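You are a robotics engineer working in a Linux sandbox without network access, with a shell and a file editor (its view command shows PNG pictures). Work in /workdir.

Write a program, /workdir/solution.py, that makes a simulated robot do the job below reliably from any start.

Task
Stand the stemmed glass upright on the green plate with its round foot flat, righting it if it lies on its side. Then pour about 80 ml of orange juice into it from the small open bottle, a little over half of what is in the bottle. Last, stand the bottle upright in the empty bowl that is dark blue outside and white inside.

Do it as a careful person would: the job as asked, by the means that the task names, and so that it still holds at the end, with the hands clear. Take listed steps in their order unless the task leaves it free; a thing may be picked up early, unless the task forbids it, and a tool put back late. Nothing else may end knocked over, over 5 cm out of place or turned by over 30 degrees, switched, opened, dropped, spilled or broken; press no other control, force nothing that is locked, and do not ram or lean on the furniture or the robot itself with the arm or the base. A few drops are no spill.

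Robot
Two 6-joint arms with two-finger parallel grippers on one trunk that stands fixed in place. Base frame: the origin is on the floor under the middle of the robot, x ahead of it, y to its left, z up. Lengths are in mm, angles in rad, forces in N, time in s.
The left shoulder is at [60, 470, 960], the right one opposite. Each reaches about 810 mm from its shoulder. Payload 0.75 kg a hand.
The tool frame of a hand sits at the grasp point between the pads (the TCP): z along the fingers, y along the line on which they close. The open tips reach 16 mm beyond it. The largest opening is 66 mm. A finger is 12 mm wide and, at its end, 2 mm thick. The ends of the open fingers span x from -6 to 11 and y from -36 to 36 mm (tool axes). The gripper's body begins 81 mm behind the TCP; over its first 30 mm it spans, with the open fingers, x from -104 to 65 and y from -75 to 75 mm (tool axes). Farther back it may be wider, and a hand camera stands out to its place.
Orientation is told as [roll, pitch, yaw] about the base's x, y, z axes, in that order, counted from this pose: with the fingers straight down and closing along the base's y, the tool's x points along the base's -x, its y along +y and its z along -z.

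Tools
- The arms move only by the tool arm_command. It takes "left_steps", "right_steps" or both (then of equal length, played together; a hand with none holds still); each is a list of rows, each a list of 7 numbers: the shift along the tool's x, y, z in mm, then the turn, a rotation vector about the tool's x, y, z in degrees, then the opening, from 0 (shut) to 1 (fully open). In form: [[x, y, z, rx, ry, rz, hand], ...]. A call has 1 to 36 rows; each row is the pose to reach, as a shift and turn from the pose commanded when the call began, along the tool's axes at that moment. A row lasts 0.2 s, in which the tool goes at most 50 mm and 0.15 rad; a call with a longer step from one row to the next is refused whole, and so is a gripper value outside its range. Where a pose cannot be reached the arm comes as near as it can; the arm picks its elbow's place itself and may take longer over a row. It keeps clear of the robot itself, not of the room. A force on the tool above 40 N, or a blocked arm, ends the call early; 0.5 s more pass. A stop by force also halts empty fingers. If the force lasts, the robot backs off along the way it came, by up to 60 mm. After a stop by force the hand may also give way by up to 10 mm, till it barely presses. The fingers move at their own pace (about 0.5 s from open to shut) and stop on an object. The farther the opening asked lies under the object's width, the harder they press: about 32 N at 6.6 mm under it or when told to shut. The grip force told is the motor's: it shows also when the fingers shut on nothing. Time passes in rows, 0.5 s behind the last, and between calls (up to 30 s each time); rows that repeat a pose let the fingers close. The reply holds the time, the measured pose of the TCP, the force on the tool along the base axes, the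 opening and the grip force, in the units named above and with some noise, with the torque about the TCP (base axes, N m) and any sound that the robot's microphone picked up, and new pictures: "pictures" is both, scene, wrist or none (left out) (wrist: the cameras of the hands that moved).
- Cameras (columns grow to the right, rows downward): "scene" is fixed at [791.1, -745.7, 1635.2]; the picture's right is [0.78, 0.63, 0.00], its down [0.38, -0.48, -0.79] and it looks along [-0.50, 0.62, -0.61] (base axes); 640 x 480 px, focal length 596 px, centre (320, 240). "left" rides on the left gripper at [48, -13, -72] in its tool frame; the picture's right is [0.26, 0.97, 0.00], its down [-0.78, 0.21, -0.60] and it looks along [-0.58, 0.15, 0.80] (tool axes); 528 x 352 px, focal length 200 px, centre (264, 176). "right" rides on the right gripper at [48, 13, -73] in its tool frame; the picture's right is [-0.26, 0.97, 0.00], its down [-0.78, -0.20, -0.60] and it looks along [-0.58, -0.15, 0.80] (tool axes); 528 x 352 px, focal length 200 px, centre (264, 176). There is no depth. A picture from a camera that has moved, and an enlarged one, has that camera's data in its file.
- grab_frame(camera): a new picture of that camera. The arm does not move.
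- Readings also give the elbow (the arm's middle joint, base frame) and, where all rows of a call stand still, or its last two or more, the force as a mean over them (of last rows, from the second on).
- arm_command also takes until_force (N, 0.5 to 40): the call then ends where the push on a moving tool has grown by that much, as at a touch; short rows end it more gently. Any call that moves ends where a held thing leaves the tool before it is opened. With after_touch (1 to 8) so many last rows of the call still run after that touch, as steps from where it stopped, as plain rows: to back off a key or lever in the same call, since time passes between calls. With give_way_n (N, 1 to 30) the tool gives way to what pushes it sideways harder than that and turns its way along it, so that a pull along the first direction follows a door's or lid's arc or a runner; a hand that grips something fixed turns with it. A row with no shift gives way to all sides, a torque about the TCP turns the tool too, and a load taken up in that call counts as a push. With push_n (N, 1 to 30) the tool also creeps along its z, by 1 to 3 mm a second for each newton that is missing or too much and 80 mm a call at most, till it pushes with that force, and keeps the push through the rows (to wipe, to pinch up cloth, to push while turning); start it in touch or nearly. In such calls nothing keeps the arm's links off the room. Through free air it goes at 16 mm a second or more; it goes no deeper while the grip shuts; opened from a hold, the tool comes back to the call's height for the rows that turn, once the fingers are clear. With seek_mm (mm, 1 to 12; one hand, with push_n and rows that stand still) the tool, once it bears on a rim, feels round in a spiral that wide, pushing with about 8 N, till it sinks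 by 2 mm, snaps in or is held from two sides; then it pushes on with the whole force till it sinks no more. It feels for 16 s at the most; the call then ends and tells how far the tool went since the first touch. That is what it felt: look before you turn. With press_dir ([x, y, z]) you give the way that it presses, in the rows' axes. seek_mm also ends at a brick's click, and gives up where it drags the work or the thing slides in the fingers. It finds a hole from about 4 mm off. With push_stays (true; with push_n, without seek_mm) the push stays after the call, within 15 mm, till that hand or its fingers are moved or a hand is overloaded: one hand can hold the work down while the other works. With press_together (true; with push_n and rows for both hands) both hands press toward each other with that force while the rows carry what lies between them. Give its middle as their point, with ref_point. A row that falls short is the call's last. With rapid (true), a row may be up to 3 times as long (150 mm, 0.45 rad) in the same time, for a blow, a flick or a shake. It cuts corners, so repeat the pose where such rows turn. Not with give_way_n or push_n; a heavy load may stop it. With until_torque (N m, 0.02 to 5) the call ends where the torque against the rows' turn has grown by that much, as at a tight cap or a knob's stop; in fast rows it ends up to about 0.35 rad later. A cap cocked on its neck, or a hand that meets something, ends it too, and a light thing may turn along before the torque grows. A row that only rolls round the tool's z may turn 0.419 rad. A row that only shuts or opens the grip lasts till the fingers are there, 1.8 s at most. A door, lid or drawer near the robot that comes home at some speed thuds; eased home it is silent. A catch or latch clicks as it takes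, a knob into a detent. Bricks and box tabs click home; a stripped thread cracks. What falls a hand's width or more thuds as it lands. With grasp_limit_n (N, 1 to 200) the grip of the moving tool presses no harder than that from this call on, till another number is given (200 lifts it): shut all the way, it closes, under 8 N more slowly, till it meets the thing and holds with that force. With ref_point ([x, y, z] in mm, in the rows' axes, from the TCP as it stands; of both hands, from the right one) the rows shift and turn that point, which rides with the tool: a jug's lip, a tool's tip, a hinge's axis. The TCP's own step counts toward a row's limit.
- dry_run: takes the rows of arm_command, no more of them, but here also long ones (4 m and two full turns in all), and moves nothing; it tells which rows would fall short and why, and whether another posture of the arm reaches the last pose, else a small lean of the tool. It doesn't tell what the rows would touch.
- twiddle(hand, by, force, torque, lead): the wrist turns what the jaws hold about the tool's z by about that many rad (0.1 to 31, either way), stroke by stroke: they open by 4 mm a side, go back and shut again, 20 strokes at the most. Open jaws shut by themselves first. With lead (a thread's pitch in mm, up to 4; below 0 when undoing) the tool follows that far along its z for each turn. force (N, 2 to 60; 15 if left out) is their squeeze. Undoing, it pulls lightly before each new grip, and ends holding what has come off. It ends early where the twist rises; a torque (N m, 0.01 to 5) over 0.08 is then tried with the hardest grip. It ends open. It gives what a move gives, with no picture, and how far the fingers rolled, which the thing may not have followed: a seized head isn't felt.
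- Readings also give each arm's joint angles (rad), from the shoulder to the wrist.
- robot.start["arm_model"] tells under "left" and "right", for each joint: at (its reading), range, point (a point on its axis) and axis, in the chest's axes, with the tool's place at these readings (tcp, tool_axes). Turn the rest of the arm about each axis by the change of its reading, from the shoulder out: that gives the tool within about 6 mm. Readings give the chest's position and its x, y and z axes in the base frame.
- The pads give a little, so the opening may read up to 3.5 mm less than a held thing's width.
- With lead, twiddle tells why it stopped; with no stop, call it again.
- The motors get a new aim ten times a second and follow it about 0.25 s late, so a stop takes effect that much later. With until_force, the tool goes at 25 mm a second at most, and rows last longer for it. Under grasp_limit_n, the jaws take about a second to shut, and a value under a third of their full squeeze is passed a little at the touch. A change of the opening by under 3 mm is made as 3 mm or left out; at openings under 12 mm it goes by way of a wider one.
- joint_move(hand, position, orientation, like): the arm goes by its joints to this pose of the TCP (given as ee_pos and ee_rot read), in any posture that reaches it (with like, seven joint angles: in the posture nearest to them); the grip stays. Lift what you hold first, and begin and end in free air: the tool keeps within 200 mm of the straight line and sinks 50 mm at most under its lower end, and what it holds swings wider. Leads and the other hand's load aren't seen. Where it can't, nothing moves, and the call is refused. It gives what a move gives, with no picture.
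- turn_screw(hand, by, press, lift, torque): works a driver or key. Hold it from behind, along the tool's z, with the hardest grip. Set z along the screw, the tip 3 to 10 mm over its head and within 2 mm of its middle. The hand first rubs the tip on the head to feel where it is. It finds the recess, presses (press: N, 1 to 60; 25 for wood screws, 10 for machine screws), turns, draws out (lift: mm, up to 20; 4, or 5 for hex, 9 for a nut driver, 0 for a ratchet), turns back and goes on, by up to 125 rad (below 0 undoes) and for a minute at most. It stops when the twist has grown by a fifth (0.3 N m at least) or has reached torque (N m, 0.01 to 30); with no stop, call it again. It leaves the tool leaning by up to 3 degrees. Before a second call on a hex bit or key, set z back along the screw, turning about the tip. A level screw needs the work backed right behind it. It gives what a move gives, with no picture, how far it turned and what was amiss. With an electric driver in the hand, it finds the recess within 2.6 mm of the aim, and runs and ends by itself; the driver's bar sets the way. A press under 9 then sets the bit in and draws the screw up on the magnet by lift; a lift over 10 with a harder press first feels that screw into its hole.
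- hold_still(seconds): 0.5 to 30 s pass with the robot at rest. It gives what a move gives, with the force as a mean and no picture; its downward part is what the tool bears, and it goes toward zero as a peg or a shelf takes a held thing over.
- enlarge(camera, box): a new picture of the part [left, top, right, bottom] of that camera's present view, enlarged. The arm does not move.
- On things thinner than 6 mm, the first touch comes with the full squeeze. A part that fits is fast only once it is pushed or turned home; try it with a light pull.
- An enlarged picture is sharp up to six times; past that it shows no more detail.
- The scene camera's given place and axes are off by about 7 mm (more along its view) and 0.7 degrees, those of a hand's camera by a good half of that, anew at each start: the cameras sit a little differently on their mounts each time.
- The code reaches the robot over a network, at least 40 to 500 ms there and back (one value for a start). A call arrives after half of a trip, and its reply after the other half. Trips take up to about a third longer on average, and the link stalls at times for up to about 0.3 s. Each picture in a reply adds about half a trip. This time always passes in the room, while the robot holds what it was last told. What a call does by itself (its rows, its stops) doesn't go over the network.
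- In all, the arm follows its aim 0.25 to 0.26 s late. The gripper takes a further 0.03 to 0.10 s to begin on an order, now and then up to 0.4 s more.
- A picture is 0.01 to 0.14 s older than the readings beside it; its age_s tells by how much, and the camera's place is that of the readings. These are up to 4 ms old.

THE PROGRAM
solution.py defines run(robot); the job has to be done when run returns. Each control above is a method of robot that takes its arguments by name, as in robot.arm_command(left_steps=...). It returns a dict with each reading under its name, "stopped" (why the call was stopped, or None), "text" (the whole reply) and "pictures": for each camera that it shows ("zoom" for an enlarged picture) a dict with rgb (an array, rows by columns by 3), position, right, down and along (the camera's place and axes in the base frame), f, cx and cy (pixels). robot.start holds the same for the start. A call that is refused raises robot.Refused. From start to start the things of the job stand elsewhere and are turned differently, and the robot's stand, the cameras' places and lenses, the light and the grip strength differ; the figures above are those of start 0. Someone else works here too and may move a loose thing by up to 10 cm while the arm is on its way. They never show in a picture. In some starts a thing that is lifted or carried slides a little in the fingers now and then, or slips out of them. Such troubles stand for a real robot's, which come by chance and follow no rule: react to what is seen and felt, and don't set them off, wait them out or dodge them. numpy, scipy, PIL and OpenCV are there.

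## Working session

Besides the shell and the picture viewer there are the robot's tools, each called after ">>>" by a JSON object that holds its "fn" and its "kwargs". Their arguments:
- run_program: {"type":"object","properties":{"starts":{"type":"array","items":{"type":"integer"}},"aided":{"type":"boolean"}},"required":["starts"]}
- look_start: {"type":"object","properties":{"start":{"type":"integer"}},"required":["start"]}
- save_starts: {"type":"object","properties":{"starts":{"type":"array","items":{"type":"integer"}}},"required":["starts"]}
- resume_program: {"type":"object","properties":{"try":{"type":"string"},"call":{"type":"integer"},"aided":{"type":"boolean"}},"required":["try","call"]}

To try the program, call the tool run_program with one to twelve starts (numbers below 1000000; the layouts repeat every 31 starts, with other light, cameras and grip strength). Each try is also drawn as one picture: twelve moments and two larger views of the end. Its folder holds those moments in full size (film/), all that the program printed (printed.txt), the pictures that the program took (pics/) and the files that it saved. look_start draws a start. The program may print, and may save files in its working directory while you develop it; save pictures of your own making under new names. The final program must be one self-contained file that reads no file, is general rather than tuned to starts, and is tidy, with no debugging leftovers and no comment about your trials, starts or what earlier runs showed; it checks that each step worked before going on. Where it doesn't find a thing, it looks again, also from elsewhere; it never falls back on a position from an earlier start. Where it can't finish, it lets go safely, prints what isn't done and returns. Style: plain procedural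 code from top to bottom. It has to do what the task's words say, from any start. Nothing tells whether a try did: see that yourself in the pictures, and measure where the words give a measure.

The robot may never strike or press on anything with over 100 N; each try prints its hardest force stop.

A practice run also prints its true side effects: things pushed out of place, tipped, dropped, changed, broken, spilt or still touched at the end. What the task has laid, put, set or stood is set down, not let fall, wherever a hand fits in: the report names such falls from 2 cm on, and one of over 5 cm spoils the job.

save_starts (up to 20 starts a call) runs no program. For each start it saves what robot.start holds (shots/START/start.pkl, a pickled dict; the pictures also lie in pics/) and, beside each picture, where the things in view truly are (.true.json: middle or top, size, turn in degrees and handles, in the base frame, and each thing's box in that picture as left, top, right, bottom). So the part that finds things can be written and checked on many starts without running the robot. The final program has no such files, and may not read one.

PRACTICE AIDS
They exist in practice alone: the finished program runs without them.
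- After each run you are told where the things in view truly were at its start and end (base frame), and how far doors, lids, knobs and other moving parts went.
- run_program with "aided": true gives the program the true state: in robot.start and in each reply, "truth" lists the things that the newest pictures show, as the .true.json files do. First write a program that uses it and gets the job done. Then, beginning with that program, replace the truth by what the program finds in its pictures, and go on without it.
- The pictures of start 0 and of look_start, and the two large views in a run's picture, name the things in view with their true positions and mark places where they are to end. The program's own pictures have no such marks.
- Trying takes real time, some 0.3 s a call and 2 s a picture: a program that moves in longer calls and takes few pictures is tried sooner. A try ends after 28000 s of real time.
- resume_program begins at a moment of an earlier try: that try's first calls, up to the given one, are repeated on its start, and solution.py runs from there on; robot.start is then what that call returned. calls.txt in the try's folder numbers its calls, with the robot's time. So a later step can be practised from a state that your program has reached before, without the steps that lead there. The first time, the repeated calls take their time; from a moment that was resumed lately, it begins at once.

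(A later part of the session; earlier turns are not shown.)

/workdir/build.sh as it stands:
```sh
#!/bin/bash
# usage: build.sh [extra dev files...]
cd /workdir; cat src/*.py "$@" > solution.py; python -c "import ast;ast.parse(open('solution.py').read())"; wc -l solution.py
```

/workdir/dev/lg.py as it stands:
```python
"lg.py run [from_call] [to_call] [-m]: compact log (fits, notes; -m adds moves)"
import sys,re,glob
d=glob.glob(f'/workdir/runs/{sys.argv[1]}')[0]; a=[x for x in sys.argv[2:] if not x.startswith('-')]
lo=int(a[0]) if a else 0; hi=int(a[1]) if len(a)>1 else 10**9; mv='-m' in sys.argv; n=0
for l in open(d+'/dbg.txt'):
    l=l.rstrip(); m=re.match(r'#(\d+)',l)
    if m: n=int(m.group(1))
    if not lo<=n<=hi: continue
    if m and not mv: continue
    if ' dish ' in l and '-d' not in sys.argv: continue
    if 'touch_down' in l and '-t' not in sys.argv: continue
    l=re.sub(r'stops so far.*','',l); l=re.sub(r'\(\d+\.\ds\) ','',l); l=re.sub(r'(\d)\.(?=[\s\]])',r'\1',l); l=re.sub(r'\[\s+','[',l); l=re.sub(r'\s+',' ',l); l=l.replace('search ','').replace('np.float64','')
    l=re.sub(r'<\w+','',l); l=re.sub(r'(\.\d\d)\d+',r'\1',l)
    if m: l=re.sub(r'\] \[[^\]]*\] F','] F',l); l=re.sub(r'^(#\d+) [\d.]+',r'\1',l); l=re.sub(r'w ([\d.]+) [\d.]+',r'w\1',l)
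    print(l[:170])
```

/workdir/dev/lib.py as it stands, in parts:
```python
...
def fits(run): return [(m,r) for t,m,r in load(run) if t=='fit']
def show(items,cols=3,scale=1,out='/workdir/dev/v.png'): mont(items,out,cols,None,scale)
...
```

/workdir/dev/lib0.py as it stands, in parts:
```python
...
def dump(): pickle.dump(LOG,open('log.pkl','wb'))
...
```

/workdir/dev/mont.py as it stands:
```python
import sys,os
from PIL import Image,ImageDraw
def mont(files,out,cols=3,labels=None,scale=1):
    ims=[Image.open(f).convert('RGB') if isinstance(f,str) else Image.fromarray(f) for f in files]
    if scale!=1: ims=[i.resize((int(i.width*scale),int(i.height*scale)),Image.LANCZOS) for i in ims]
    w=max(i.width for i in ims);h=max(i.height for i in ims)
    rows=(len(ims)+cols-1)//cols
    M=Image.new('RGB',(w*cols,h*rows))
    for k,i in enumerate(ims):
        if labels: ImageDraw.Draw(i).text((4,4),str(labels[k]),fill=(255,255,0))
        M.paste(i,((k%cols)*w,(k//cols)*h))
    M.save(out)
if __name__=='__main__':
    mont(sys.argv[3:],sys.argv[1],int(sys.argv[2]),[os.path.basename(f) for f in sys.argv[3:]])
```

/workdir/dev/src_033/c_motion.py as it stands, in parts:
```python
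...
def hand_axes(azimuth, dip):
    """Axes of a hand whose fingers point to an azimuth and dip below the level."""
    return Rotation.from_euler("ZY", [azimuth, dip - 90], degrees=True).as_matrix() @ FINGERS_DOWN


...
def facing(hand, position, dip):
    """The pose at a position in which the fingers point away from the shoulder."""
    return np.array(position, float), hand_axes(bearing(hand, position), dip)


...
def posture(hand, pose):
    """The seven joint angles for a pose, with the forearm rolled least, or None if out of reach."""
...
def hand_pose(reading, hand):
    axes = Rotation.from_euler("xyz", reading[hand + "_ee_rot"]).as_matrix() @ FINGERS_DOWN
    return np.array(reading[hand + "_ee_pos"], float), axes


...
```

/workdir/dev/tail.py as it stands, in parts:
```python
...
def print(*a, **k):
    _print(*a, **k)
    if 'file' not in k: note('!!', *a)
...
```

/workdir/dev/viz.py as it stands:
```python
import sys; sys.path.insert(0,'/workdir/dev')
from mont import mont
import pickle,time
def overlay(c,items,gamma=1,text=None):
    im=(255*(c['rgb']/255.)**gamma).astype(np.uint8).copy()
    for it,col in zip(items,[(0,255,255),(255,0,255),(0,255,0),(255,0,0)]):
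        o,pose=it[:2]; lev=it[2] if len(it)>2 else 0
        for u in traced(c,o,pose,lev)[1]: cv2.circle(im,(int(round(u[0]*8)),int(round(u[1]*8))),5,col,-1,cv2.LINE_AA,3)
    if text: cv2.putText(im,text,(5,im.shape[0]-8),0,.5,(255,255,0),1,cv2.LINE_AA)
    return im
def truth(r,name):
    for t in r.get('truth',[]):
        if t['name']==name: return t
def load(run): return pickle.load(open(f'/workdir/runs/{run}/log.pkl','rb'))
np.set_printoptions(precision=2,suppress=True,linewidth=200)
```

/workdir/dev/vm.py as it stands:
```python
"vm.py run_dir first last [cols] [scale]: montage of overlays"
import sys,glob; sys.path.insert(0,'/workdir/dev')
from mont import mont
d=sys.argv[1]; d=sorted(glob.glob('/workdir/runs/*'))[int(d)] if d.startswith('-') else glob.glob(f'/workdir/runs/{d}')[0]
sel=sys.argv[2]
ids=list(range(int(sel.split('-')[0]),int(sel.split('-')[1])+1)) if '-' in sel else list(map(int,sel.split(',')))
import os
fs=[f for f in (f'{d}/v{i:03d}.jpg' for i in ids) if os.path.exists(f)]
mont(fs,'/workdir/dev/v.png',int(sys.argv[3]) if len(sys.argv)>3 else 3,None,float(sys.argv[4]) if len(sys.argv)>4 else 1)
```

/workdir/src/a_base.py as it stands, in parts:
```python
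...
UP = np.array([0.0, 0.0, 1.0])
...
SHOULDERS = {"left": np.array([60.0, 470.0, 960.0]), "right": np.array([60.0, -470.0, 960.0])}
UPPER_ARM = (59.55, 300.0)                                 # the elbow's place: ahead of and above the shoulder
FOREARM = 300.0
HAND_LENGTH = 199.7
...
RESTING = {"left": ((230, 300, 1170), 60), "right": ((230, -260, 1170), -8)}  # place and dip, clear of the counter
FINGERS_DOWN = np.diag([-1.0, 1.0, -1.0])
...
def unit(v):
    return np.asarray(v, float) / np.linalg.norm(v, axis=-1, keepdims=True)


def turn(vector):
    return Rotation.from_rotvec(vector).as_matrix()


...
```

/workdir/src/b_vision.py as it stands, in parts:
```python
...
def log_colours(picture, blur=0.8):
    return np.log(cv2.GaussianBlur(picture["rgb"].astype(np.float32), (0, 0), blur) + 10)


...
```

```bash
cd /workdir; python dev/lg.py 034_start20; echo; python dev/lg.py 034_start19
```

```text
 v3 seek_glass glass [320.7 -347.9 949.3] tilt 81.5 az 18 yaw 20.0 level 0.0 m 0.06 off [-28 31 10]
 v4 seek_glass glass [279 -491.7 975.7] tilt 80.6 az -2 yaw 0.0 level 0.0 m 0.05 off [-66 -138 37]
 v5 seek_glass glass [540.1 -422.9 942.5] tilt 81.4 az -156 yaw 20.0 level 0.0 m 0.07 off [49 -97 3]
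 v6 seek_glass glass [316.3 -337.1 960.4] tilt 80.4 az 21 yaw 20.1 level 0.0 m 0.08 off [-34 46 22]
 v7 seek_glass glass [620.3 -493.3 923 ] tilt 82.7 az 25 yaw 30.6 level 0.0 m 0.06 off [268 -104 -18]
 v8 seek_glass glass [307.1 -582.4 929.3] tilt 83.3 az 30 yaw 30.0 level 0.0 m 0.08 off [-48 -188 -13]
 v9 seek_glass glass [342.2 -341 951.4] tilt 83.5 az 39 yaw 40.1 level 0.0 m 0.04 off [-19 63 9]
 v10 seek_glass glass [616.6 -483.4 959.8] tilt 82.8 az 12 yaw 10.0 level 0.0 m 0.03 off [270 -111 18]
 v11 seek_glass glass [521.5 -146.4 959.8] tilt 81.2 az -0 yaw 90.0 level 0.0 m 0.04 off [177 210 21]
 v12 seek_glass glass [228.1 -467.5 954.2] tilt 83.8 az 173 yaw 78.4 level 0.0 m -0.01 off [-269 -102 12]
 v13 seek_glass glass [364.4 -760.4 947.2] tilt 81.6 az -88 yaw 0.1 level 0.0 m 0.00 off [-54 -481 8]
 v14 seek_glass glass [499.5 -195.4 945.3] tilt 78.6 az 61 yaw 60.2 level 0.0 m -0.00 off [116 226 10]
 v15 seek_glass glass [823.6 -488.4 941.9] tilt 80.9 az 109 yaw 19.7 level 0.0 m 0.17 off [378 -61 3]
 v16 seek_glass glass [418.7 -445.9 936.2] tilt 85.0 az 89 yaw 0.9 level 0.0 m 0.41 off [-1 -13 -8]
 v17 pick_glass glass [425.8 -442.8 947.1] tilt 86.6 az 90 yaw 76.3 level 72.0 m 0.40 off [5 -10 1]
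 v18 take glass [426.5 -439.4 947.8] tilt 86.1 az 91 yaw 78.9 level 72.0 m 0.37 off [4 -7 2]
 v19 take glass [426.7 -436.4 946.3] tilt 85.5 az 92 yaw 73.3 level 72.0 m 0.35 off [4 -4 1]
 OPEN v20 coupe glass [421.0, -356.0, 951.0] tilt 81 plate [453.0, -261.0, 910.0] tilt 0 bowl [508.0, 119.0, 934.0] tilt 0
 SHUT v21 coupe glass [422.0, -356.0, 951.0] tilt 81 plate [453.0, -261.0, 910.0] tilt 0 bowl [508.0, 119.0, 934.0] tilt 0
 v22 stand_glass glass [459.6 -270.6 977.7] tilt 4.9 az -47 yaw 28.5 level 72.0 m 0.16 off [2 -1 -1]
 HELD glass tcp in thing [-0.3 0 65.9] dip 16.2 lean 0.0
 v24 steer glass [471.5 -292.4 972 ] tilt 15.8 az -65 yaw 27.8 level 72.0 m 0.19 off [20 -34 -10]
 v26 steer glass [449.3 -239.3 915.4] tilt 6.4 az 124 yaw 39.3 level 72.0 m 0.11 off [9 -6 -12]
!! While standing the glass on the plate: the glass is not where it was.
 v29 stand_glass glass [456.5 -270.6 984.8] tilt 4.7 az -56 yaw 28.5 level 72.0 m 0.26 off [3 1 -1]
 HELD glass tcp in thing [-0.3 0 65.9] dip 15.9 lean 0.0
 v31 steer glass [462.9 -266.9 977.1] tilt 4.1 az -69 yaw 28.1 level 72.0 m 0.28 off [2 3 -0]
 v33 steer glass [455.6 -254.3 934.1] tilt 0.7 az 85 yaw 31.7 level 72.0 m 0.24 off [1 7 1]
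 v35 steer glass [454.3 -257.4 917 ] tilt 0.9 az -168 yaw 31.4 level 72.0 m 0.24 off [-1 6 1]
 ABOVE v36 coupe glass [453.0, -264.0, 992.0] tilt 0 plate [453.0, -261.0, 910.0] tilt 0 bowl [508.0, 119.0, 934.0] tilt 0
 DOWN v37 coupe glass [457.0, -263.0, 983.0] tilt 0 plate [453.0, -261.0, 910.0] tilt 0 bowl [508.0, 119.0, 934.0] tilt 0
 touch 0.6 aim [-2.3 -1.1 -4 ]
 v39 glass_on_plate glass [461.6 -261.7 905.2] tilt 1.2 az -133 yaw 0.1 level 72.0 m 0.31 off [4 0 -1]
 v40 seek_bottle bottle [345.2 166.3 901 ] tilt 0.1 az -109 yaw 85.4 level 70.0 m 0.53 off [-3 -2 1]
 v41 pick_bottle bottle [349.8 173.4 905.8] tilt 4.3 az -129 yaw 81.2 level 70.9 m 0.79 off [-1 2 6]
 v42 take bottle [350.5 174.4 904.5] tilt 4.4 az -129 yaw 80.4 level 70.5 m 0.72 off [-1 3 4]
 v43 take bottle [352.8 171.3 902.5] tilt 3.4 az -140 yaw 83.6 level 70.5 m 0.72 off [2 1 2]
 OPEN v44 juice bottle [348.0, 168.0, 964.0] tilt 0 plate [453.0, -261.0, 910.0] tilt 0 bowl [508.0, 119.0, 934.0] tilt 0
 SHUT v45 juice bottle [349.0, 169.0, 964.0] tilt 0 plate [453.0, -261.0, 910.0] tilt 0 bowl [508.0, 119.0, 934.0] tilt 0
 v46 pass_bottle bottle [175.1 77.5 1028.3] tilt 2.3 az -48 yaw 4.9 level 72.8 m 1.30 off [-22 15 -14]
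 v47 take bottle [175.7 76.7 1035.2] tilt 2.7 az -36 yaw 7.5 level 70.9 m 1.04 off [-21 14 -8]
 v48 take bottle [179.1 74.5 1036.5] tilt 3.0 az -42 yaw 87.9 level 70.9 m 0.93 off [-17 12 -7]
 v49 take bottle [177.6 71.5 1034.7] tilt 2.0 az -55 yaw 2.4 level 70.9 m 0.98 off [-20 10 -8]
 OPEN v50 juice bottle [199.0, 60.0, 1107.0] tilt 4 plate [453.0, -261.0, 910.0] tilt 0 bowl [508.0, 119.0, 934.0] tilt 0
 SHUT v51 juice bottle [199.0, 60.0, 1107.0] tilt 4 plate [453.0, -261.0, 910.0] tilt 0 bowl [508.0, 119.0, 934.0] tilt 0
 v52 note_slide bottle [178.4 70.8 1034.3] tilt 1.3 az -15 yaw 87.5 level 71.1 m 0.78 off [-18 9 -8]
 SLIDE False tcp in thing [-2.1 0 33.5] dip 1.5 -> seen [-0.2 0.4 32.4] dip 0.4
 v54 glass_on_plate glass [457.5 -263.4 906.1] tilt 0.4 az 101 yaw 90.0 level 70.9 m 0.24 off [0 0 0]
 v56 steer bottle [336 -241.2 1120.8] tilt 4.3 az 22 yaw 45.2 level 70.6 m 0.95 off [-1 7 -0]
 v58 steer bottle [335 -239.1 1064.6] tilt 0.5 az 34 yaw 45.6 level 71.1 m 0.78 off [-1 6 -0]
 v59 measure_juice bottle [334.8 -239.3 1064.1] tilt 0.3 az 49 yaw 45.5 level 71.1 m 0.78 off [-1 6 -1]
 POURED 0.0 level 71.0 full 0.0 tcp in thing [-2.1 0 33.5] dip 1.5
 v60 note_slide bottle [331.5 -227.7 1061.5] tilt 2.3 az 139 yaw 44.9 level 72.1 m 0.95 off [-6 19 -3]
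 SLIDE False tcp in thing [-2.1 0 33.5] dip 1.5 -> seen [-1.2 1.3 32 ] dip 0.5
 TIPPED v62 read 73.6 true 76 mouth-glass [3.5 3.2 65.1]
 v63 measure_juice bottle [335.1 -236.8 1057.3] tilt 1.8 az 31 yaw 45.7 level 68.9 m 0.77 off [-0 5 -1]
 POURED 4.1 level 68.9 full 71.0 tcp in thing [-2.1 0 33.5] dip 1.5
 v64 note_slide bottle [331.1 -225.4 1054.3] tilt 2.6 az 106 yaw 45.0 level 70.0 m 0.94 off [-7 19 -4]
 SLIDE False tcp in thing [-2.1 0 33.5] dip 1.5 -> seen [-1.2 1.2 32 ] dip 0.2
 TIPPED v66 read 82.4 true 85 mouth-glass [2.7 0.5 51.5]
 v67 measure_juice bottle [337.7 -236.6 1057 ] tilt 1.5 az 33 yaw 43.8 level 38.0 m 0.77 off [-1 6 -1]
 POURED 63.4 level 38.0 full 71.0 tcp in thing [-2.1 0 33.5] dip 1.5
 v68 note_slide bottle [331.7 -225.3 1052.9] tilt 2.3 az 118 yaw 41.7 level 37.2 m 0.94 off [-8 19 -4]
 SLIDE False tcp in thing [-2.1 0 33.5] dip 1.5 -> seen [0.4 0.2 32.4] dip 0.6
 TIPPED v70 read 85.1 true 88 mouth-glass [2.2 0.8 45.5]
 v71 measure_juice bottle [336.9 -235.4 1058.9] tilt 1.5 az 26 yaw 43.3 level 30.8 m 0.75 off [-2 6 -0]
 POURED 77.2 level 30.8 full 71.0 tcp in thing [-2.1 0 33.5] dip 1.5
 v72 note_slide bottle [333.6 -224.1 1054.8] tilt 2.1 az 99 yaw 44.5 level 32.0 m 1.03 off [-7 19 -4]
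 SLIDE False tcp in thing [-2.1 0 33.5] dip 1.5 -> seen [-1.6 1.5 31.8] dip -0.0
 v74 note_slide bottle [201.3 55.5 1043.1] tilt 3.0 az 77 yaw 86.5 level 32.8 m 0.88 off [-16 12 -8]
 SLIDE False tcp in thing [-2.1 0 33.5] dip 1.5 -> seen [-1.7 1.4 32 ] dip -0.5
 v75 pass_bottle bottle [219.3 52.2 1048.5] tilt 0.6 az 29 yaw 84.6 level 30.8 m 0.82 off [3 5 -3]
 v76 take bottle [218 52.8 1048.8] tilt 1.3 az 12 yaw 85.6 level 30.8 m 0.82 off [2 4 -2]
 v77 take bottle [218.3 51.1 1047.6] tilt 0.6 az 22 yaw 84.6 level 30.8 m 0.80 off [2 2 -3]
 OPEN v78 juice bottle [217.0, 49.0, 1115.0] tilt 3 plate [453.0, -261.0, 910.0] tilt 0 bowl [508.0, 119.0, 934.0] tilt 0
 SHUT v79 juice bottle [217.0, 49.0, 1115.0] tilt 3 plate [453.0, -261.0, 910.0] tilt 0 bowl [508.0, 119.0, 934.0] tilt 0
 HELD bottle tcp in thing [0.8 0 79.8] dip 52.2 lean 0.0
 v81 steer bottle [515.7 100.1 1012.5] tilt 1.7 az -33 yaw 51.9 level 30.8 m 0.79 off [13 -17 3]
 v83 steer bottle [533.7 118.8 978.4] tilt 1.6 az -42 yaw 53.0 level 30.8 m 0.73 off [21 -9 -3]
 v85 steer bottle [521.5 103.2 990 ] tilt 1.5 az 146 yaw 52.5 level 30.8 m 0.75 off [15 -14 3]
 v87 steer bottle [522.2 109.4 941 ] tilt 0.6 az -41 yaw 53.1 level 30.8 m 0.60 off [13 -17 5]
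 ABOVE v88 juice bottle [515.0, 123.0, 978.0] tilt 2 plate [453.0, -261.0, 910.0] tilt 0 bowl [508.0, 119.0, 934.0] tilt 0
 DOWN v89 juice bottle [516.0, 121.0, 974.0] tilt 3 plate [453.0, -261.0, 910.0] tilt 0 bowl [513.0, 120.0, 935.0] tilt 2
 touch 7.1 aim [-0.2 6.7 -26.3]
 v91 stand_bottle bottle [537.8 114.6 908 ] tilt 0.4 az 165 yaw 53.4 level 23.6 m 0.64 off [22 -4 -0]
!! Done: the glass stands on the plate with about 77 ml in it, the bottle in the bowl.
 v92 bottle [509.8 121 915.1] tilt 0.2 az 37 yaw 52.1 level 30.6 m 0.49 off [-5 2 7]
 FINAL level 30.6 -> 77.5 ml (own 77.2) m 0.49 [515.0, 119.0, 972.0] tilt 0 [512.0, 119.0, 934.0] tilt 0

 v3 seek_glass glass [485.1 -409.6 928.8] tilt 77.8 az 89 yaw 89.5 level 0.0 m 0.62 off [-1 4 -11]
 v4 pick_glass glass [490.2 -400 931.7] tilt 72.0 az 91 yaw 73.8 level 72.0 m 0.34 off [1 11 -0]
 v5 take glass [488.6 -403.3 934.1] tilt 72.9 az 90 yaw 72.8 level 72.0 m 0.21 off [1 8 1]
 v6 take glass [487.1 -406.6 934.1] tilt 72.7 az 89 yaw 70.3 level 72.0 m 0.22 off [-0 5 1]
 OPEN v7 coupe glass [488.0, -338.0, 956.0] tilt 77 plate [479.0, -165.0, 910.0] tilt 0 bowl [471.0, 135.0, 934.0] tilt 0
 SHUT v8 coupe glass [488.0, -338.0, 956.0] tilt 77 plate [479.0, -165.0, 910.0] tilt 0 bowl [471.0, 135.0, 934.0] tilt 0
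 v9 stand_glass glass [488.4 -226.2 953 ] tilt 58.7 az 41 yaw 35.3 level 72.0 m 0.08 off [44 -41 -25]
!! While standing the glass on the plate: the glass is not where it was.
 v12 stand_glass glass [507.1 -150.5 1004.6] tilt 10.4 az 30 yaw 35.9 level 72.0 m 0.10 off [29 1 48]
!! While standing the glass on the plate: the glass is not where it was.
 v15 stand_glass glass [520.6 -223.6 957.9] tilt 4.9 az 20 yaw 36.2 level 72.0 m 0.14 off [35 -76 4]
!! While standing the glass on the plate: the glass is not where it was.
 v18 stand_glass glass [501.7 -231.5 994.8] tilt 7.6 az 115 yaw 35.9 level 72.0 m 0.01 off [6 -76 43]
!! While standing the glass on the plate: the glass is not where it was.
REFUSED joint_move it found no way there; nothing moved
!! The glass could not be put back: the right arm did not get through: out of reach.
!! Not done: standing the glass on the plate, pouring the juice, standing the bottle in the bowl. About 0 ml are poured.
```

```bash
cd /workdir; python dev/vm.py 034_start19 9,12,15,18 2 1; cp dev/v.png dev/v1.png;  python dev/vm.py 034_start20 3,22,24,26,88,89 3 0.8
```

```text
(no output)
```

View /workdir/dev/v1.png

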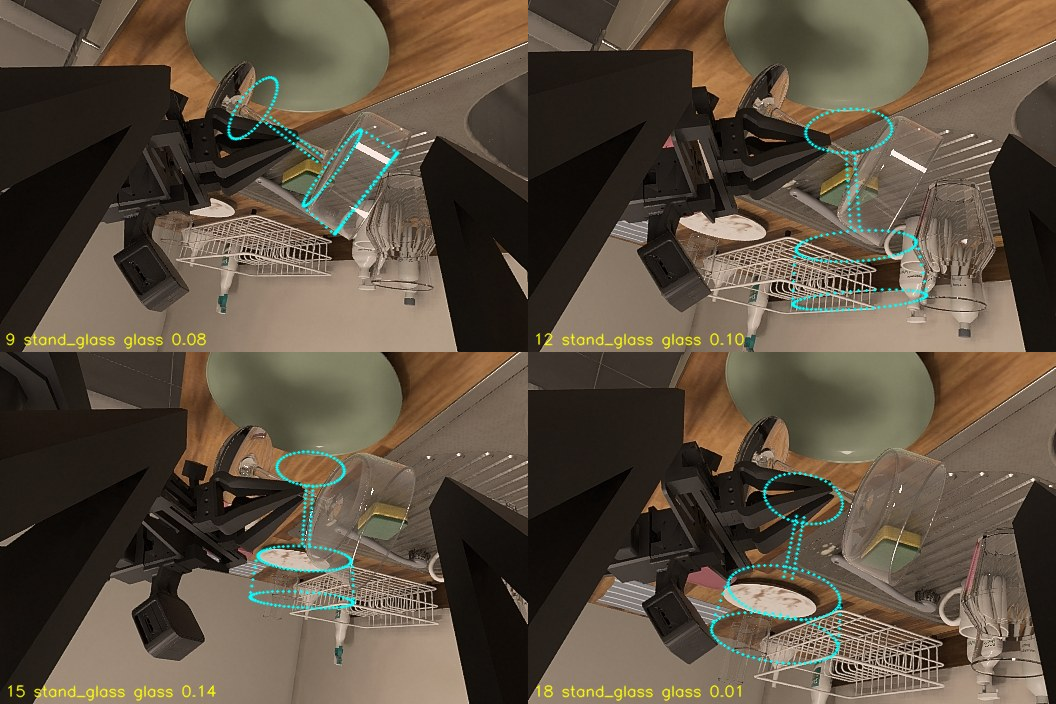

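View /workdir/dev/v.png

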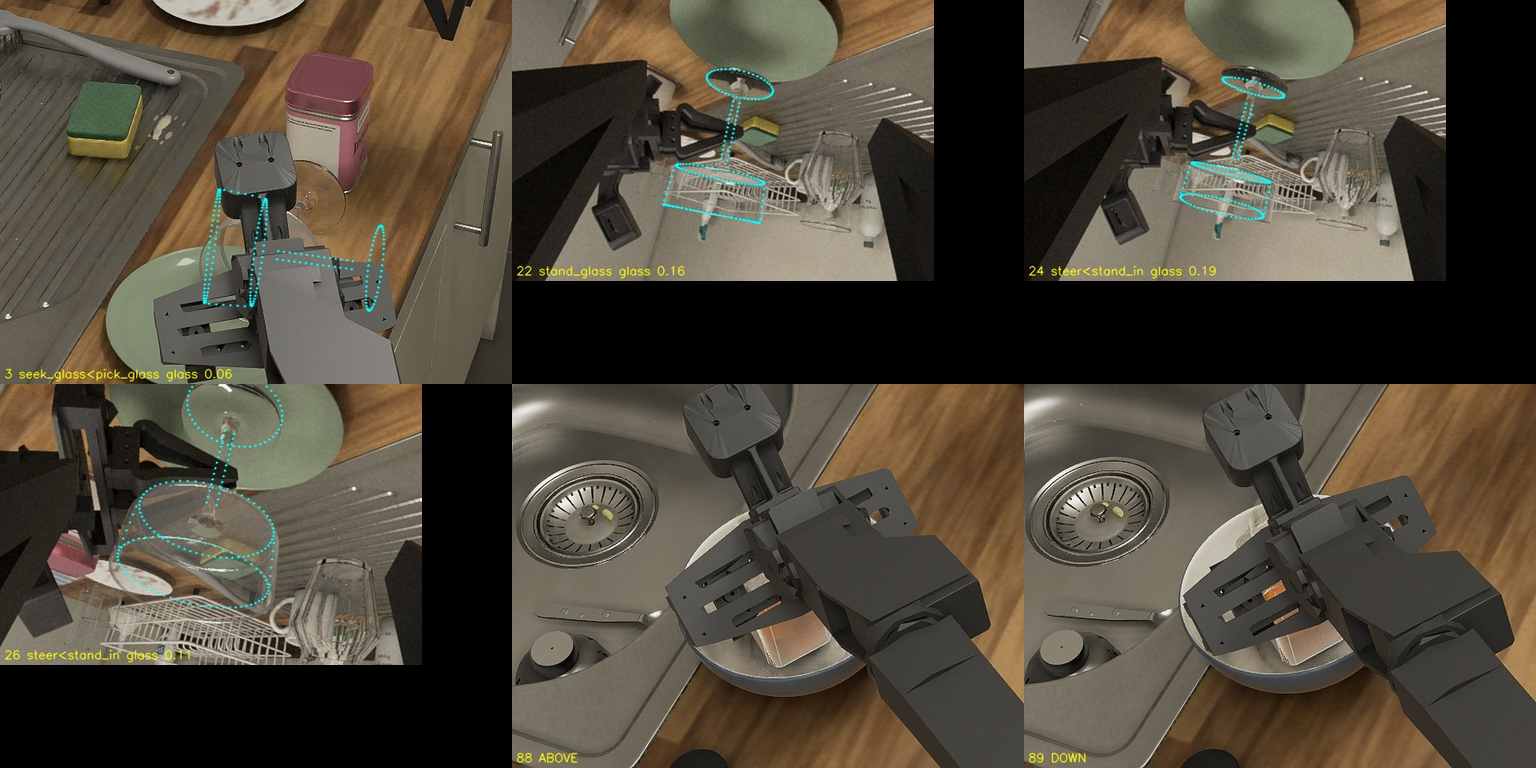

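```bash
cd /workdir; python dev/lg.py 034_start19 14 30 -m | cut -c1-150; head -32 runs/034_start19/calls.txt | tail -14 | cut -c1-140; python dev/lg.py 034_start20 205 250 -m -t| cut -c1-150
```

```text
#16 settle r at [487.3 -343.6 955.5] err [-0.4 0.8 -0.8] F [3 1 7] w66.1 q4,5 0.04 1.32
 OPEN v7 coupe glass [488.0, -338.0, 956.0] tilt 77 plate [479.0, -165.0, 910.0] tilt 0 bowl [471.0, 135.0, 934.0] tilt 0
#18 set_grip r at [487.6 -344.4 954.3] err [-0.1 -0 -2 ] F [3 2 8] w6.2 q4,5 0.03 1.32
 SHUT v8 coupe glass [488.0, -338.0, 956.0] tilt 77 plate [479.0, -165.0, 910.0] tilt 0 bowl [471.0, 135.0, 934.0] tilt 0
#20 lift r at [487.5 -345.3 1088.7] err [-0.2 -0.9 -7.6] F [-21 -6 -15] w8.1 q4,5 0.03 1.78
#21 stand_glass r at [479.2 -168.7 1078.1] err [-0.1 -1.4 -7.9] F [-4 -4 -0] w8.4 q4,5 0.01 1.39
#22 stand_glass r at [481.6 -165.4 1032 ] err [2.3 1.9 -24 ] F [13 10 -4] w8.4 q4,5 0.00 -0.26
 v9 stand_glass glass [488.4 -226.2 953 ] tilt 58.7 az 41 yaw 35.3 level 72.0 m 0.08 off [44 -41 -25]
!! While standing the glass on the plate: the glass is not where it was.
#26 withdraw l at [354.8 24 1144.5] err [-0.3 -0.2 -8.5] F [-10 14 -10] w66.1 q4,5 -0.00 1.23
#27 glide_in_reach l at [332.1 59.3 1219 ] err [5.5 -7.9 -21.2] F [-0 -1 -9] w66.1 q4,5 -0.00 1.52
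#28 rest l at [231.2 297.4 1165.7] err [1.2 -2.6 -4.3] F [4 -6 10] w66.1 q4,5 0.00 1.43
#29 glide_in_reach r at [483.3 -165 1120.8] err [4 2.3 -29.2] F [1 0 -12] w8.4 q4,5 -0.01 0.06
#30 rest r at [232.8 -257.7 1163.4] err [2.8 2.3 -6.6] F [5 7 5] w8.4 q4,5 -0.03 -0.21
19 32.1 s enlarge
20 35.4 s arm_command
21 39.6 s arm_command
22 42.6 s joint_move
23 46.0 s hold_still
24 46.4 s enlarge
25 50.0 s hold_still
26 51.9 s arm_command
27 54.8 s arm_command
28 57.1 s joint_move
29 59.6 s arm_command
30 61.8 s joint_move
31 62.2 s enlarge
32 64.7 s joint_move
#205 watch r at [373.5 -61.1 1137.7] err [0.7 -1.7 -7.3] F [-11 -15 -11] w65.8 q4,5 -0.00 1.17
 HELD bottle tcp in thing [0.8 0 79.8] dip 52.2 lean 0.0
 v81 steer bottle [515.7 100.1 1012.5] tilt 1.7 az -33 yaw 51.9 level 30.8 m 0.79 off [13 -17 3]
#209 settle l at [515.2 123.7 1053.4] err [0.8 -2.8 -15.6] F [10 -9 5] w47.2 q4,5 0.00 0.87
#210 settle l at [515.1 125.2 1047.7] err [2.2 -4.4 -26.1] F [14 -12 3] w47.2 q4,5 -0.00 0.85
#211 settle l at [513.9 127 1057.9] err [2.3 -4.2 -26.4] F [12 -11 1] w47.2 q4,5 -0.00 0.85
 v83 steer bottle [533.7 118.8 978.4] tilt 1.6 az -42 yaw 53.0 level 30.8 m 0.73 off [21 -9 -3]
#215 settle l at [508.2 121.9 1064.7] err [5 -1.6 -25.6] F [18 -13 6] w47.2 q4,5 0.00 0.83
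#216 settle l at [505.1 118.7 1064.2] err [4.6 -2.3 -25.7] F [13 -9 1] w47.2 q4,5 -0.00 0.83
 v85 steer bottle [521.5 103.2 990 ] tilt 1.5 az 146 yaw 52.5 level 30.8 m 0.75 off [15 -14 3]
#220 settle l at [505.8 126.1 1032.1] err [-1.6 -0.3 -7.9] F [3 -3 4] w47.2 q4,5 0.00 0.72
#221 settle l at [509.9 125.9 1012.8] err [-3.4 1.4 -9.5] F [-14 9 1] w47.2 q4,5 0.00 0.71
 v87 steer bottle [522.2 109.4 941 ] tilt 0.6 az -41 yaw 53.1 level 30.8 m 0.60 off [13 -17 5]
#225 settle l at [516.6 124.6 993.4] err [-0.9 -0.9 -4.8] F [2 -3 7] w47.2 q4,5 0.00 0.63
#226 settle l at [515.3 123.5 991.3] err [0 -4.4 -2.3] F [8 -7 10] w47.2 q4,5 0.00 0.62
 ABOVE v88 juice bottle [515.0, 123.0, 978.0] tilt 2 plate [453.0, -261.0, 910.0] tilt 0 bowl [508.0, 119.0, 934.0] tilt 0
#228 touch_down l at [515.3 123.4 990.5] err [0 -4.5 -0.1] F [7 -8 11] w47.2 q4,5 0.00 0.61
#229 touch_down l at [515.6 123.3 990 ] err [0.3 -4.6 2.4] F [6 -7 14] w47.2 q4,5 0.00 0.60
#230 touch_down l at [515.1 123.3 989.8] err [-0.2 -4.6 5.2] F [6 -5 14] w47.2 q4,5 0.00 0.59
#231 touch_down l at [514.7 123.3 989.4] err [-0.6 -4.6 7.8] F [5 -5 15] w47.2 q4,5 0.00 0.58
#232 touch_down l at [514.7 123.1 988.9] err [-0.6 -4.8 10.3] F [3 -5 17] w47.2 q4,5 0.00 0.57
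#233 touch_down l at [514.3 123.1 988.6] err [-1 -4.8 13 ] F [3 -6 19] w47.2 q4,5 0.01 0.56
#234 touch_down l at [514.2 122.8 988.1] err [-1.1 -5.1 15.5] F [2 -6 20] w47.2 q4,5 0.01 0.55
#235 touch_down l at [514.5 122.4 987.9] err [-0.8 -5.5 18.3] F [-0 -3 21] w47.2 q4,5 0.01 0.55
#236 touch_down l at [514.6 122.3 987.8] err [-0.7 -5.6 21.2] F [-3 -2 20] w47.2 q4,5 0.01 0.54
#237 touch_down l at [515 121.9 987.3] err [-0.3 -6 23.7] F [-1 -2 21] w47.2 q4,5 0.01 0.53
#238 touch_down l at [515.5 121.2 986.9] err [0.2 -6.7 26.3] F [1 -3 24] w47.0 q4,5 0.01 0.52
 DOWN v89 juice bottle [516.0, 121.0, 974.0] tilt 3 plate [453.0, -261.0, 910.0] tilt 0 bowl [513.0, 120.0, 935.0] tilt 2
 touch 7.1 aim [-0.2 6.7 -26.3]
#240 withdraw l at [513.4 130.2 976.2] err [-1.9 2.3 -26.7] F [-1 1 -5] w65.9 q4,5 0.00 0.64
#241 glide_in_reach l at [457.8 171.7 1092.3] err [3.6 -2.1 -21.1] F [4 -2 -5] w65.9 q4,5 0.00 0.91
#242 rest l at [233.4 297.7 1167.8] err [3.4 -2.3 -2.2] F [6 -3 8] w65.9 q4,5 -0.00 1.42
 v91 stand_bottle bottle [537.8 114.6 908 ] tilt 0.4 az 165 yaw 53.4 level 23.6 m 0.64 off [22 -4 -0]
#246 rest r at [231.9 -256.9 1165.5] err [1.9 3.1 -4.5] F [6 8 7] w65.8 q4,5 -0.04 -0.21
!! Done: the glass stands on the plate with about 77 ml in it, the bottle in the bowl.
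 v92 bottle [509.8 121 915.1] tilt 0.2 az 37 yaw 52.1 level 30.6 m 0.49 off [-5 2 7]
 FINAL level 30.6 -> 77.5 ml (own 77.2) m 0.49 [515.0, 119.0, 972.0] tilt 0 [512.0, 119.0, 934.0] tilt 0
```

```bash
cd /workdir; cat > dev/x1.py <<'EOF'

import pickle
def run(robot):
    r = robot.start; out = []
    p, R = hand_pose(r, "right"); up = R.T @ UP
    def tilt(tag):
        z = robot.enlarge(camera="scene", box=[200, 150, 440, 400])
        t = [t for t in z.get('truth') or [] if 'coupe' in t['name']]
        print(tag, t and (t[0]['centre'], t[0].get('tilt')), r['right_grip_width'], r['right_gripper_force'], r['time'])
    tilt('start')
    for k in range(7):
        r = robot.arm_command(right_steps=[[*map(float, up * s), 0, 0, 0, 0.0] for s in (7, 14, 20)])
        tilt(k)
    out.append((r, robot.grab_frame(camera="right")))
    for k in range(3):
        r = robot.hold_still(seconds=5); tilt('hold')
    pickle.dump(out, open('own.pkl', 'wb'))
EOF
./build.sh dev/x1.py
```

```text
1255 solution.py
```

>>> {"fn": "resume_program", "kwargs": {"try": "034_start19", "call": 19, "aided": true}}

```text
start 19: the program ran to its end; ended at 68 s after 22 calls; force stops 0; side effects: coupe is still touched; picture: runs/035_start19/film.png
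truly, at the start (base frame, mm): coupe glass middle [488.0, -338.0, 956.0], turned -49.0 degrees; side plate middle [479.0, -165.0, 910.0], turned 59.0 degrees; juice bottle middle [453.0, 320.0, 964.0], turned -78.0 degrees; cereal bowl middle [471.0, 135.0, 934.0], turned -149.0 degrees; lid middle [480.0, -480.0, 1007.0], turned -90.0 degrees; tea tin middle [480.0, -480.0, 956.0], turned -90.0 degrees; bottle cap middle [570.0, 290.0, 908.0], turned -90.0 degrees
truly, at the end (base frame, mm): coupe glass middle [488.0, -335.0, 1082.0], turned 71.0 degrees; side plate middle [479.0, -165.0, 910.0], turned 59.0 degrees; juice bottle middle [453.0, 320.0, 964.0], turned -78.0 degrees; cereal bowl middle [471.0, 135.0, 934.0], turned -149.0 degrees; lid middle [480.0, -480.0, 1007.0], turned -90.0 degrees; tea tin middle [480.0, -480.0, 956.0], turned -90.0 degrees; cut glass carafe middle [844.0, -258.0, 994.0], turned -82.0 degrees; bottle cap middle [570.0, 290.0, 908.0], turned -90.0 degrees; spray rocker middle [797.0, 16.0, 1151.0], turned to 0.0 degrees (shut 12.0, open 0.0)
truly, parts that move: spray rocker turns from 12 (shut) to 0 (open) degrees: 0 at the start, 0 to 0 on the way, 0 at the end
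start ([488.0, -338.0, 956.0], 77) 6.2 28.9 32.1
0 ([486.0, -340.0, 964.0], 78) 6.2 28.9 34.4
1 ([487.0, -340.0, 980.0], 78) 6.2 28.8 36.5
2 ([488.0, -336.0, 990.0], 129) 6.2 28.8 38.6
3 ([489.0, -336.0, 1011.0], 129) 5.9 28.5 40.7
4 ([489.0, -335.0, 1035.0], 129) 5.9 28.4 42.8
5 ([489.0, -335.0, 1061.0], 129) 5.9 29.4 45.0
6 ([487.0, -335.0, 1082.0], 129) 5.9 29.3 47.1
hold ([488.0, -335.0, 1082.0], 129) 5.9 28.8 54.2
hold ([488.0, -335.0, 1082.0], 129) 5.9 29.3 60.8
hold ([488.0, -335.0, 1082.0], 129) 5.9 29.1 67.2
```

```bash
cd /workdir; ls runs/035_start19 runs/035_start19/pics | tail -22; cat > dev/t44.py <<'EOF'
exec(open('/workdir/dev/lib.py').read())
r,g=pickle.load(open('/workdir/runs/035_start19/own.pkl','rb'))[0]
pic=g['pictures']['right']
cv2.imwrite('/workdir/dev/v.png',cv2.resize(pic['rgb'][...,::-1],None,fx=2,fy=2))
EOF
python dev/t44.py
```

```text
028_zoom.json
028_zoom.png
030_zoom.json
030_zoom.png
033_zoom.json
033_zoom.png
035_zoom.json
035_zoom.png
038_zoom.json
038_zoom.png
040_zoom.json
040_zoom.png
042_zoom.json
042_zoom.png
043_right.json
043_right.png
047_zoom.json
047_zoom.png
050_zoom.json
050_zoom.png
053_zoom.json
053_zoom.png
```

View /workdir/dev/v.png

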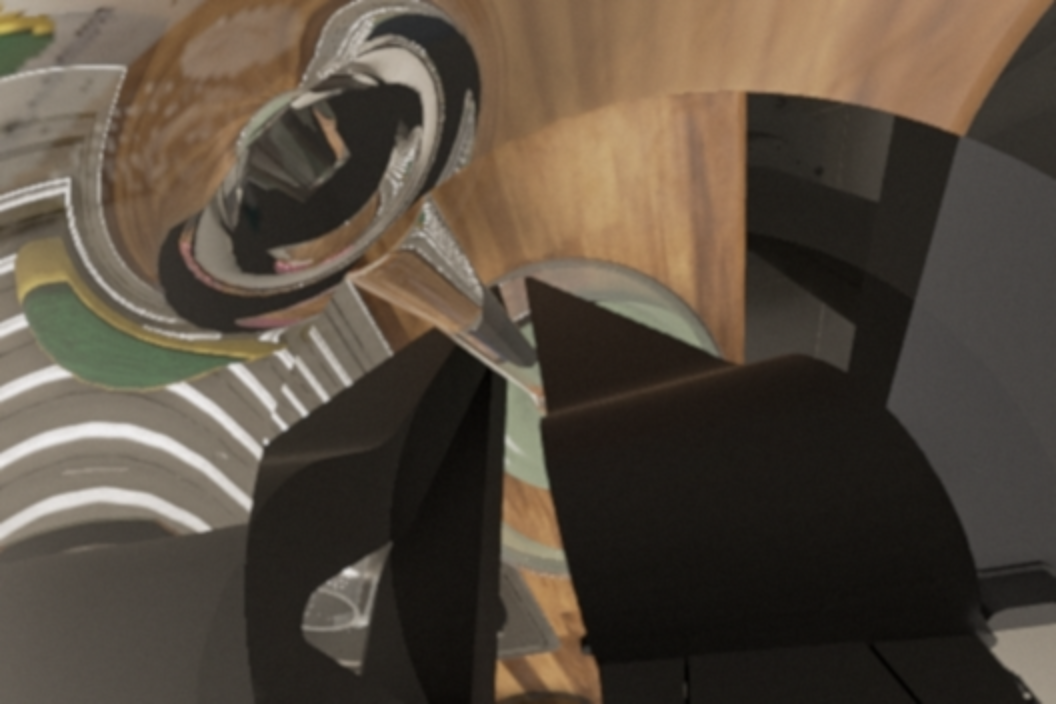

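```bash
cd /workdir; grep -h -B1 -A1 REFUSED runs/0[23]*/dbg.txt | cut -c1-120 | head -30; cat > dev/t45.py <<'EOF'
exec(open('/workdir/dev/lib.py').read())
np.set_printoptions(precision=2,suppress=True,linewidth=200)
def fk(hand,q):
    m=-1.0 if hand=='left' else 1.0
    R=turn(UP*q[0]*m); Ru=R@turn([0,q[1],0]); e=SHOULDERS[hand]+Ru@[UPPER_ARM[0],0,UPPER_ARM[1]]
    F=R@turn([0,q[1]+q[3]-np.pi/2,0]); w=e+F@[FOREARM,0,0]
    T=F@turn([q[4]*m,0,0])@turn([0,q[5],0])@turn([q[6]*m,0,0])
    axes=T@turn([0,np.pi/2,0]).T@FINGERS_DOWN.T
    return w+axes[:,2]*HAND_LENGTH,axes
def check(hand,a,b):
    qa,qb=posture(hand,a),posture(hand,b)
    P=np.array([fk(hand,qa+(qb-qa)*s)[0] for s in np.linspace(0,1,21)])
    d=unit(b[0]-a[0]); dev=np.linalg.norm(np.cross(P-a[0],d),axis=1).max()
    return 'dev %.0f sink %.0f'%(dev,min(a[0][2],b[0][2])-P[:,2].min()),qa,qb
if __name__=='__main__':
    r=facing('right',*RESTING['right'])
    b=(np.array([487,-344,1104.]),hand_axes(90,88))
    print(fk('right',posture('right',b)))
    print(check('right',r,b)); print(check('right',r,facing('right',b[0],88))); print(check('right',r,facing('right',b[0],70)));print(check('right',facing('right',b[0],70),b))
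    print(check('right',facing('right',(479,-165,1086),70),facing('right',(479,-165,1056),15)))
    print(check('right',facing('right',(479,-165,1056),15),b))
EOF
python dev/t45.py
```

```text
#347 492.4 rest<put_back l at [ 231.2  298.4 1165.5] err [ 1.2 -1.6 -4.5] [ 0.9  0.7 -0. ] F [ 1. -5.  6.] w 65.9 0.0 q4
REFUSED joint_move it found no way there; nothing moved
#348 497.6 hand_back<put_back r at [ 358.    97.9 1085.6] err [ -1.8  -1.2 -14.8] [-1.2  0.8 -0.1] F [ -9. -15.  -2.] w 
--
#175 321.7 glide_in_reach<recover r at [ 305.5  126.3 1114.1] err [  1.1   6.3 -35.9] [-3.3  1.1  0. ] F [ -1.   0. -10.
REFUSED joint_move it found no way there; nothing moved
#176 326.9 rest<recover r at [ 240.4 -264.3 1166.4] err [10.4 -4.3 -3.6] [ 0.3  1.  -3.8] F [-16.  11.  -2.] w 47.2 32.4
--
#199 343.0 glide_in_reach<recover r at [ 341.7  112.6 1110.5] err [  1.6   6.4 -39.5] [-3.6  1.6  0.4] F [ -1.   1. -10.
REFUSED joint_move it found no way there; nothing moved
#200 347.8 rest<recover r at [ 229.5 -258.  1164.5] err [-0.5  2.  -5.5] [-0.6  0.5 -0. ] F [5. 7. 2.] w 47.4 24.1 q4,5 
--
#213 371.7 glide_in_reach<recover r at [ 343.   113.2 1111. ] err [  3.3   7.2 -39. ] [-3.4  1.5 -0.3] F [ -0.   1. -10.
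REFUSED joint_move it found no way there; nothing moved
#214 376.5 rest<recover r at [ 230.  -256.5 1164.3] err [ 0.   3.5 -5.7] [-0.6  0.6  0.1] F [6. 8. 4.] w 47.4 24.1 q4,5 
--
#72 148.0 rest<put_back l at [ 231.6  298.2 1165.8] err [ 1.6 -1.8 -4.2] [ 0.8  0.6 -0.4] F [ 5. -4.  7.] w 65.9 0.0 q4,
REFUSED joint_move it found no way there; nothing moved
#73 154.2 put_back r at [ 532.8 -397.  1095.5] err [-1.9 11.6 -7. ] [4.5 1.6 0.8] F [-17.  -2.  -9.] w 6.3 33.0 q4,5 -3.
--
   v63 seek_dish<stand_bottle dish bowl [473.3  61.1 897.5] tilt 0.7 az -123 yaw 90.0 level 0.0 m 0.00 (0.4s) off [ 8.  
REFUSED joint_move it found no way there; nothing moved
#178 318.2 hand_back<stand_bottle r at [ 325.1  114.9 1085. ] err [  0.7   0.5 -11.3] [-1.4  0.8 -0.1] F [ -4. -16.   2.
--
#67 141.2 rest<put_back l at [ 231.4  297.7 1164.6] err [ 1.4 -2.3 -5.4] [ 0.9  0.9 -0.4] F [ 4. -5.  6.] w 66.1 0.0 q4,
REFUSED joint_move it found no way there; nothing moved
#68 148.1 put_back r at [ 485.6 -338.5 1096.8] err [-2.   5.9 -7.5] [3.6 2.1 0.1] F [-22.  -4. -14.] w 8.4 29.2 q4,5 -3.
(array([ 487., -344., 1104.]), array([[-0.  , -1.  , -0.  ],
       [-1.  ,  0.  ,  0.03],
       [-0.03,  0.  , -1.  ]]))
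('dev 70 sink 0', array([ 0.89, -1.03,  0.  ,  2.68, -0.  , -0.22,  0.  ]), array([ 0.27,  0.33,  0.  ,  0.97,  0.03,  1.83, -1.29]))
('dev 69 sink -0', array([ 0.89, -1.03,  0.  ,  2.68, -0.  , -0.22,  0.  ]), array([ 0.29,  0.31,  0.  ,  1.01, -0.  ,  1.79,  0.  ]))
('dev 54 sink 0', array([ 0.89, -1.03,  0.  ,  2.68, -0.  , -0.22,  0.  ]), array([0.29, 0.07, 0.  , 1.38, 0.  , 1.34, 0.  ]))
('dev nan sink 0', array([0.29, 0.07, 0.  , 1.38, 0.  , 1.34, 0.  ]), array([ 0.27,  0.33,  0.  ,  0.97,  0.03,  1.83, -1.29]))
('dev 35 sink 3', array([0.63, 0.33, 0.  , 1.07, 0.  , 1.39, 0.  ]), array([ 0.63,  0.02,  0.  ,  2.08,  0.  , -0.27, -0.  ]))
('dev 61 sink 11', array([ 0.63,  0.02,  0.  ,  2.08,  0.  , -0.27, -0.  ]), array([ 0.27,  0.33,  0.  ,  0.97,  0.03,  1.83, -1.29]))<string>:75: RuntimeWarning: invalid value encountered in divide
```

```bash
cd /workdir; cat > dev/t46.py <<'EOF'
exec(open('/workdir/dev/lib.py').read())
ims=[]
for run,vb,vs in (('034_start20',2,(22,24,26)),('034_start19',2,(9,)),('033_start10',2,(10,)),('026_start17',2,(9,))):
    F={m['v']:m for m,r in fits(run)}
    b=F[vb]['picture']
    for v in vs:
        p=F[v]['picture']; k=p['f']/b['f']
        M=np.array([[k,0,p['cx']-0.5-k*(b['cx']-0.5)],[0,k,p['cy']-0.5-k*(b['cy']-0.5)]])
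        w=cv2.warpAffine(b['rgb'],M,p['rgb'].shape[1::-1],flags=cv2.INTER_AREA)
        d=log_colours(p)-log_colours(dict(p,rgb=w))
        print(run,v,k,p['rgb'].shape,b['rgb'].shape,(np.array(p['position'])-b['position']).round(1))
        ims.append(np.clip(128+d*200,0,255).astype(np.uint8))
show(ims,3)
EOF
python dev/t46.py
```

```text
034_start20 22 0.8921263345195729 (352, 528, 3) (352, 528, 3) [7.4 2.4 0.7]
034_start20 24 0.8972419928825622 (352, 528, 3) (352, 528, 3) [ 7.6  2.6 -0. ]
034_start20 26 1.2459964412811388 (352, 528, 3) (352, 528, 3) [8.5 3.7 0.3]
034_start19 9 0.9233333333333333 (352, 528, 3) (352, 528, 3) [-1.4 -9.  -2.8]
033_start10 10 0.9381998277347114 (352, 528, 3) (352, 528, 3) [  5.5 -13.1   1.9]
026_start17 9 0.8930683700023657 (352, 528, 3) (352, 528, 3) [3.9 3.1 4.5]
```

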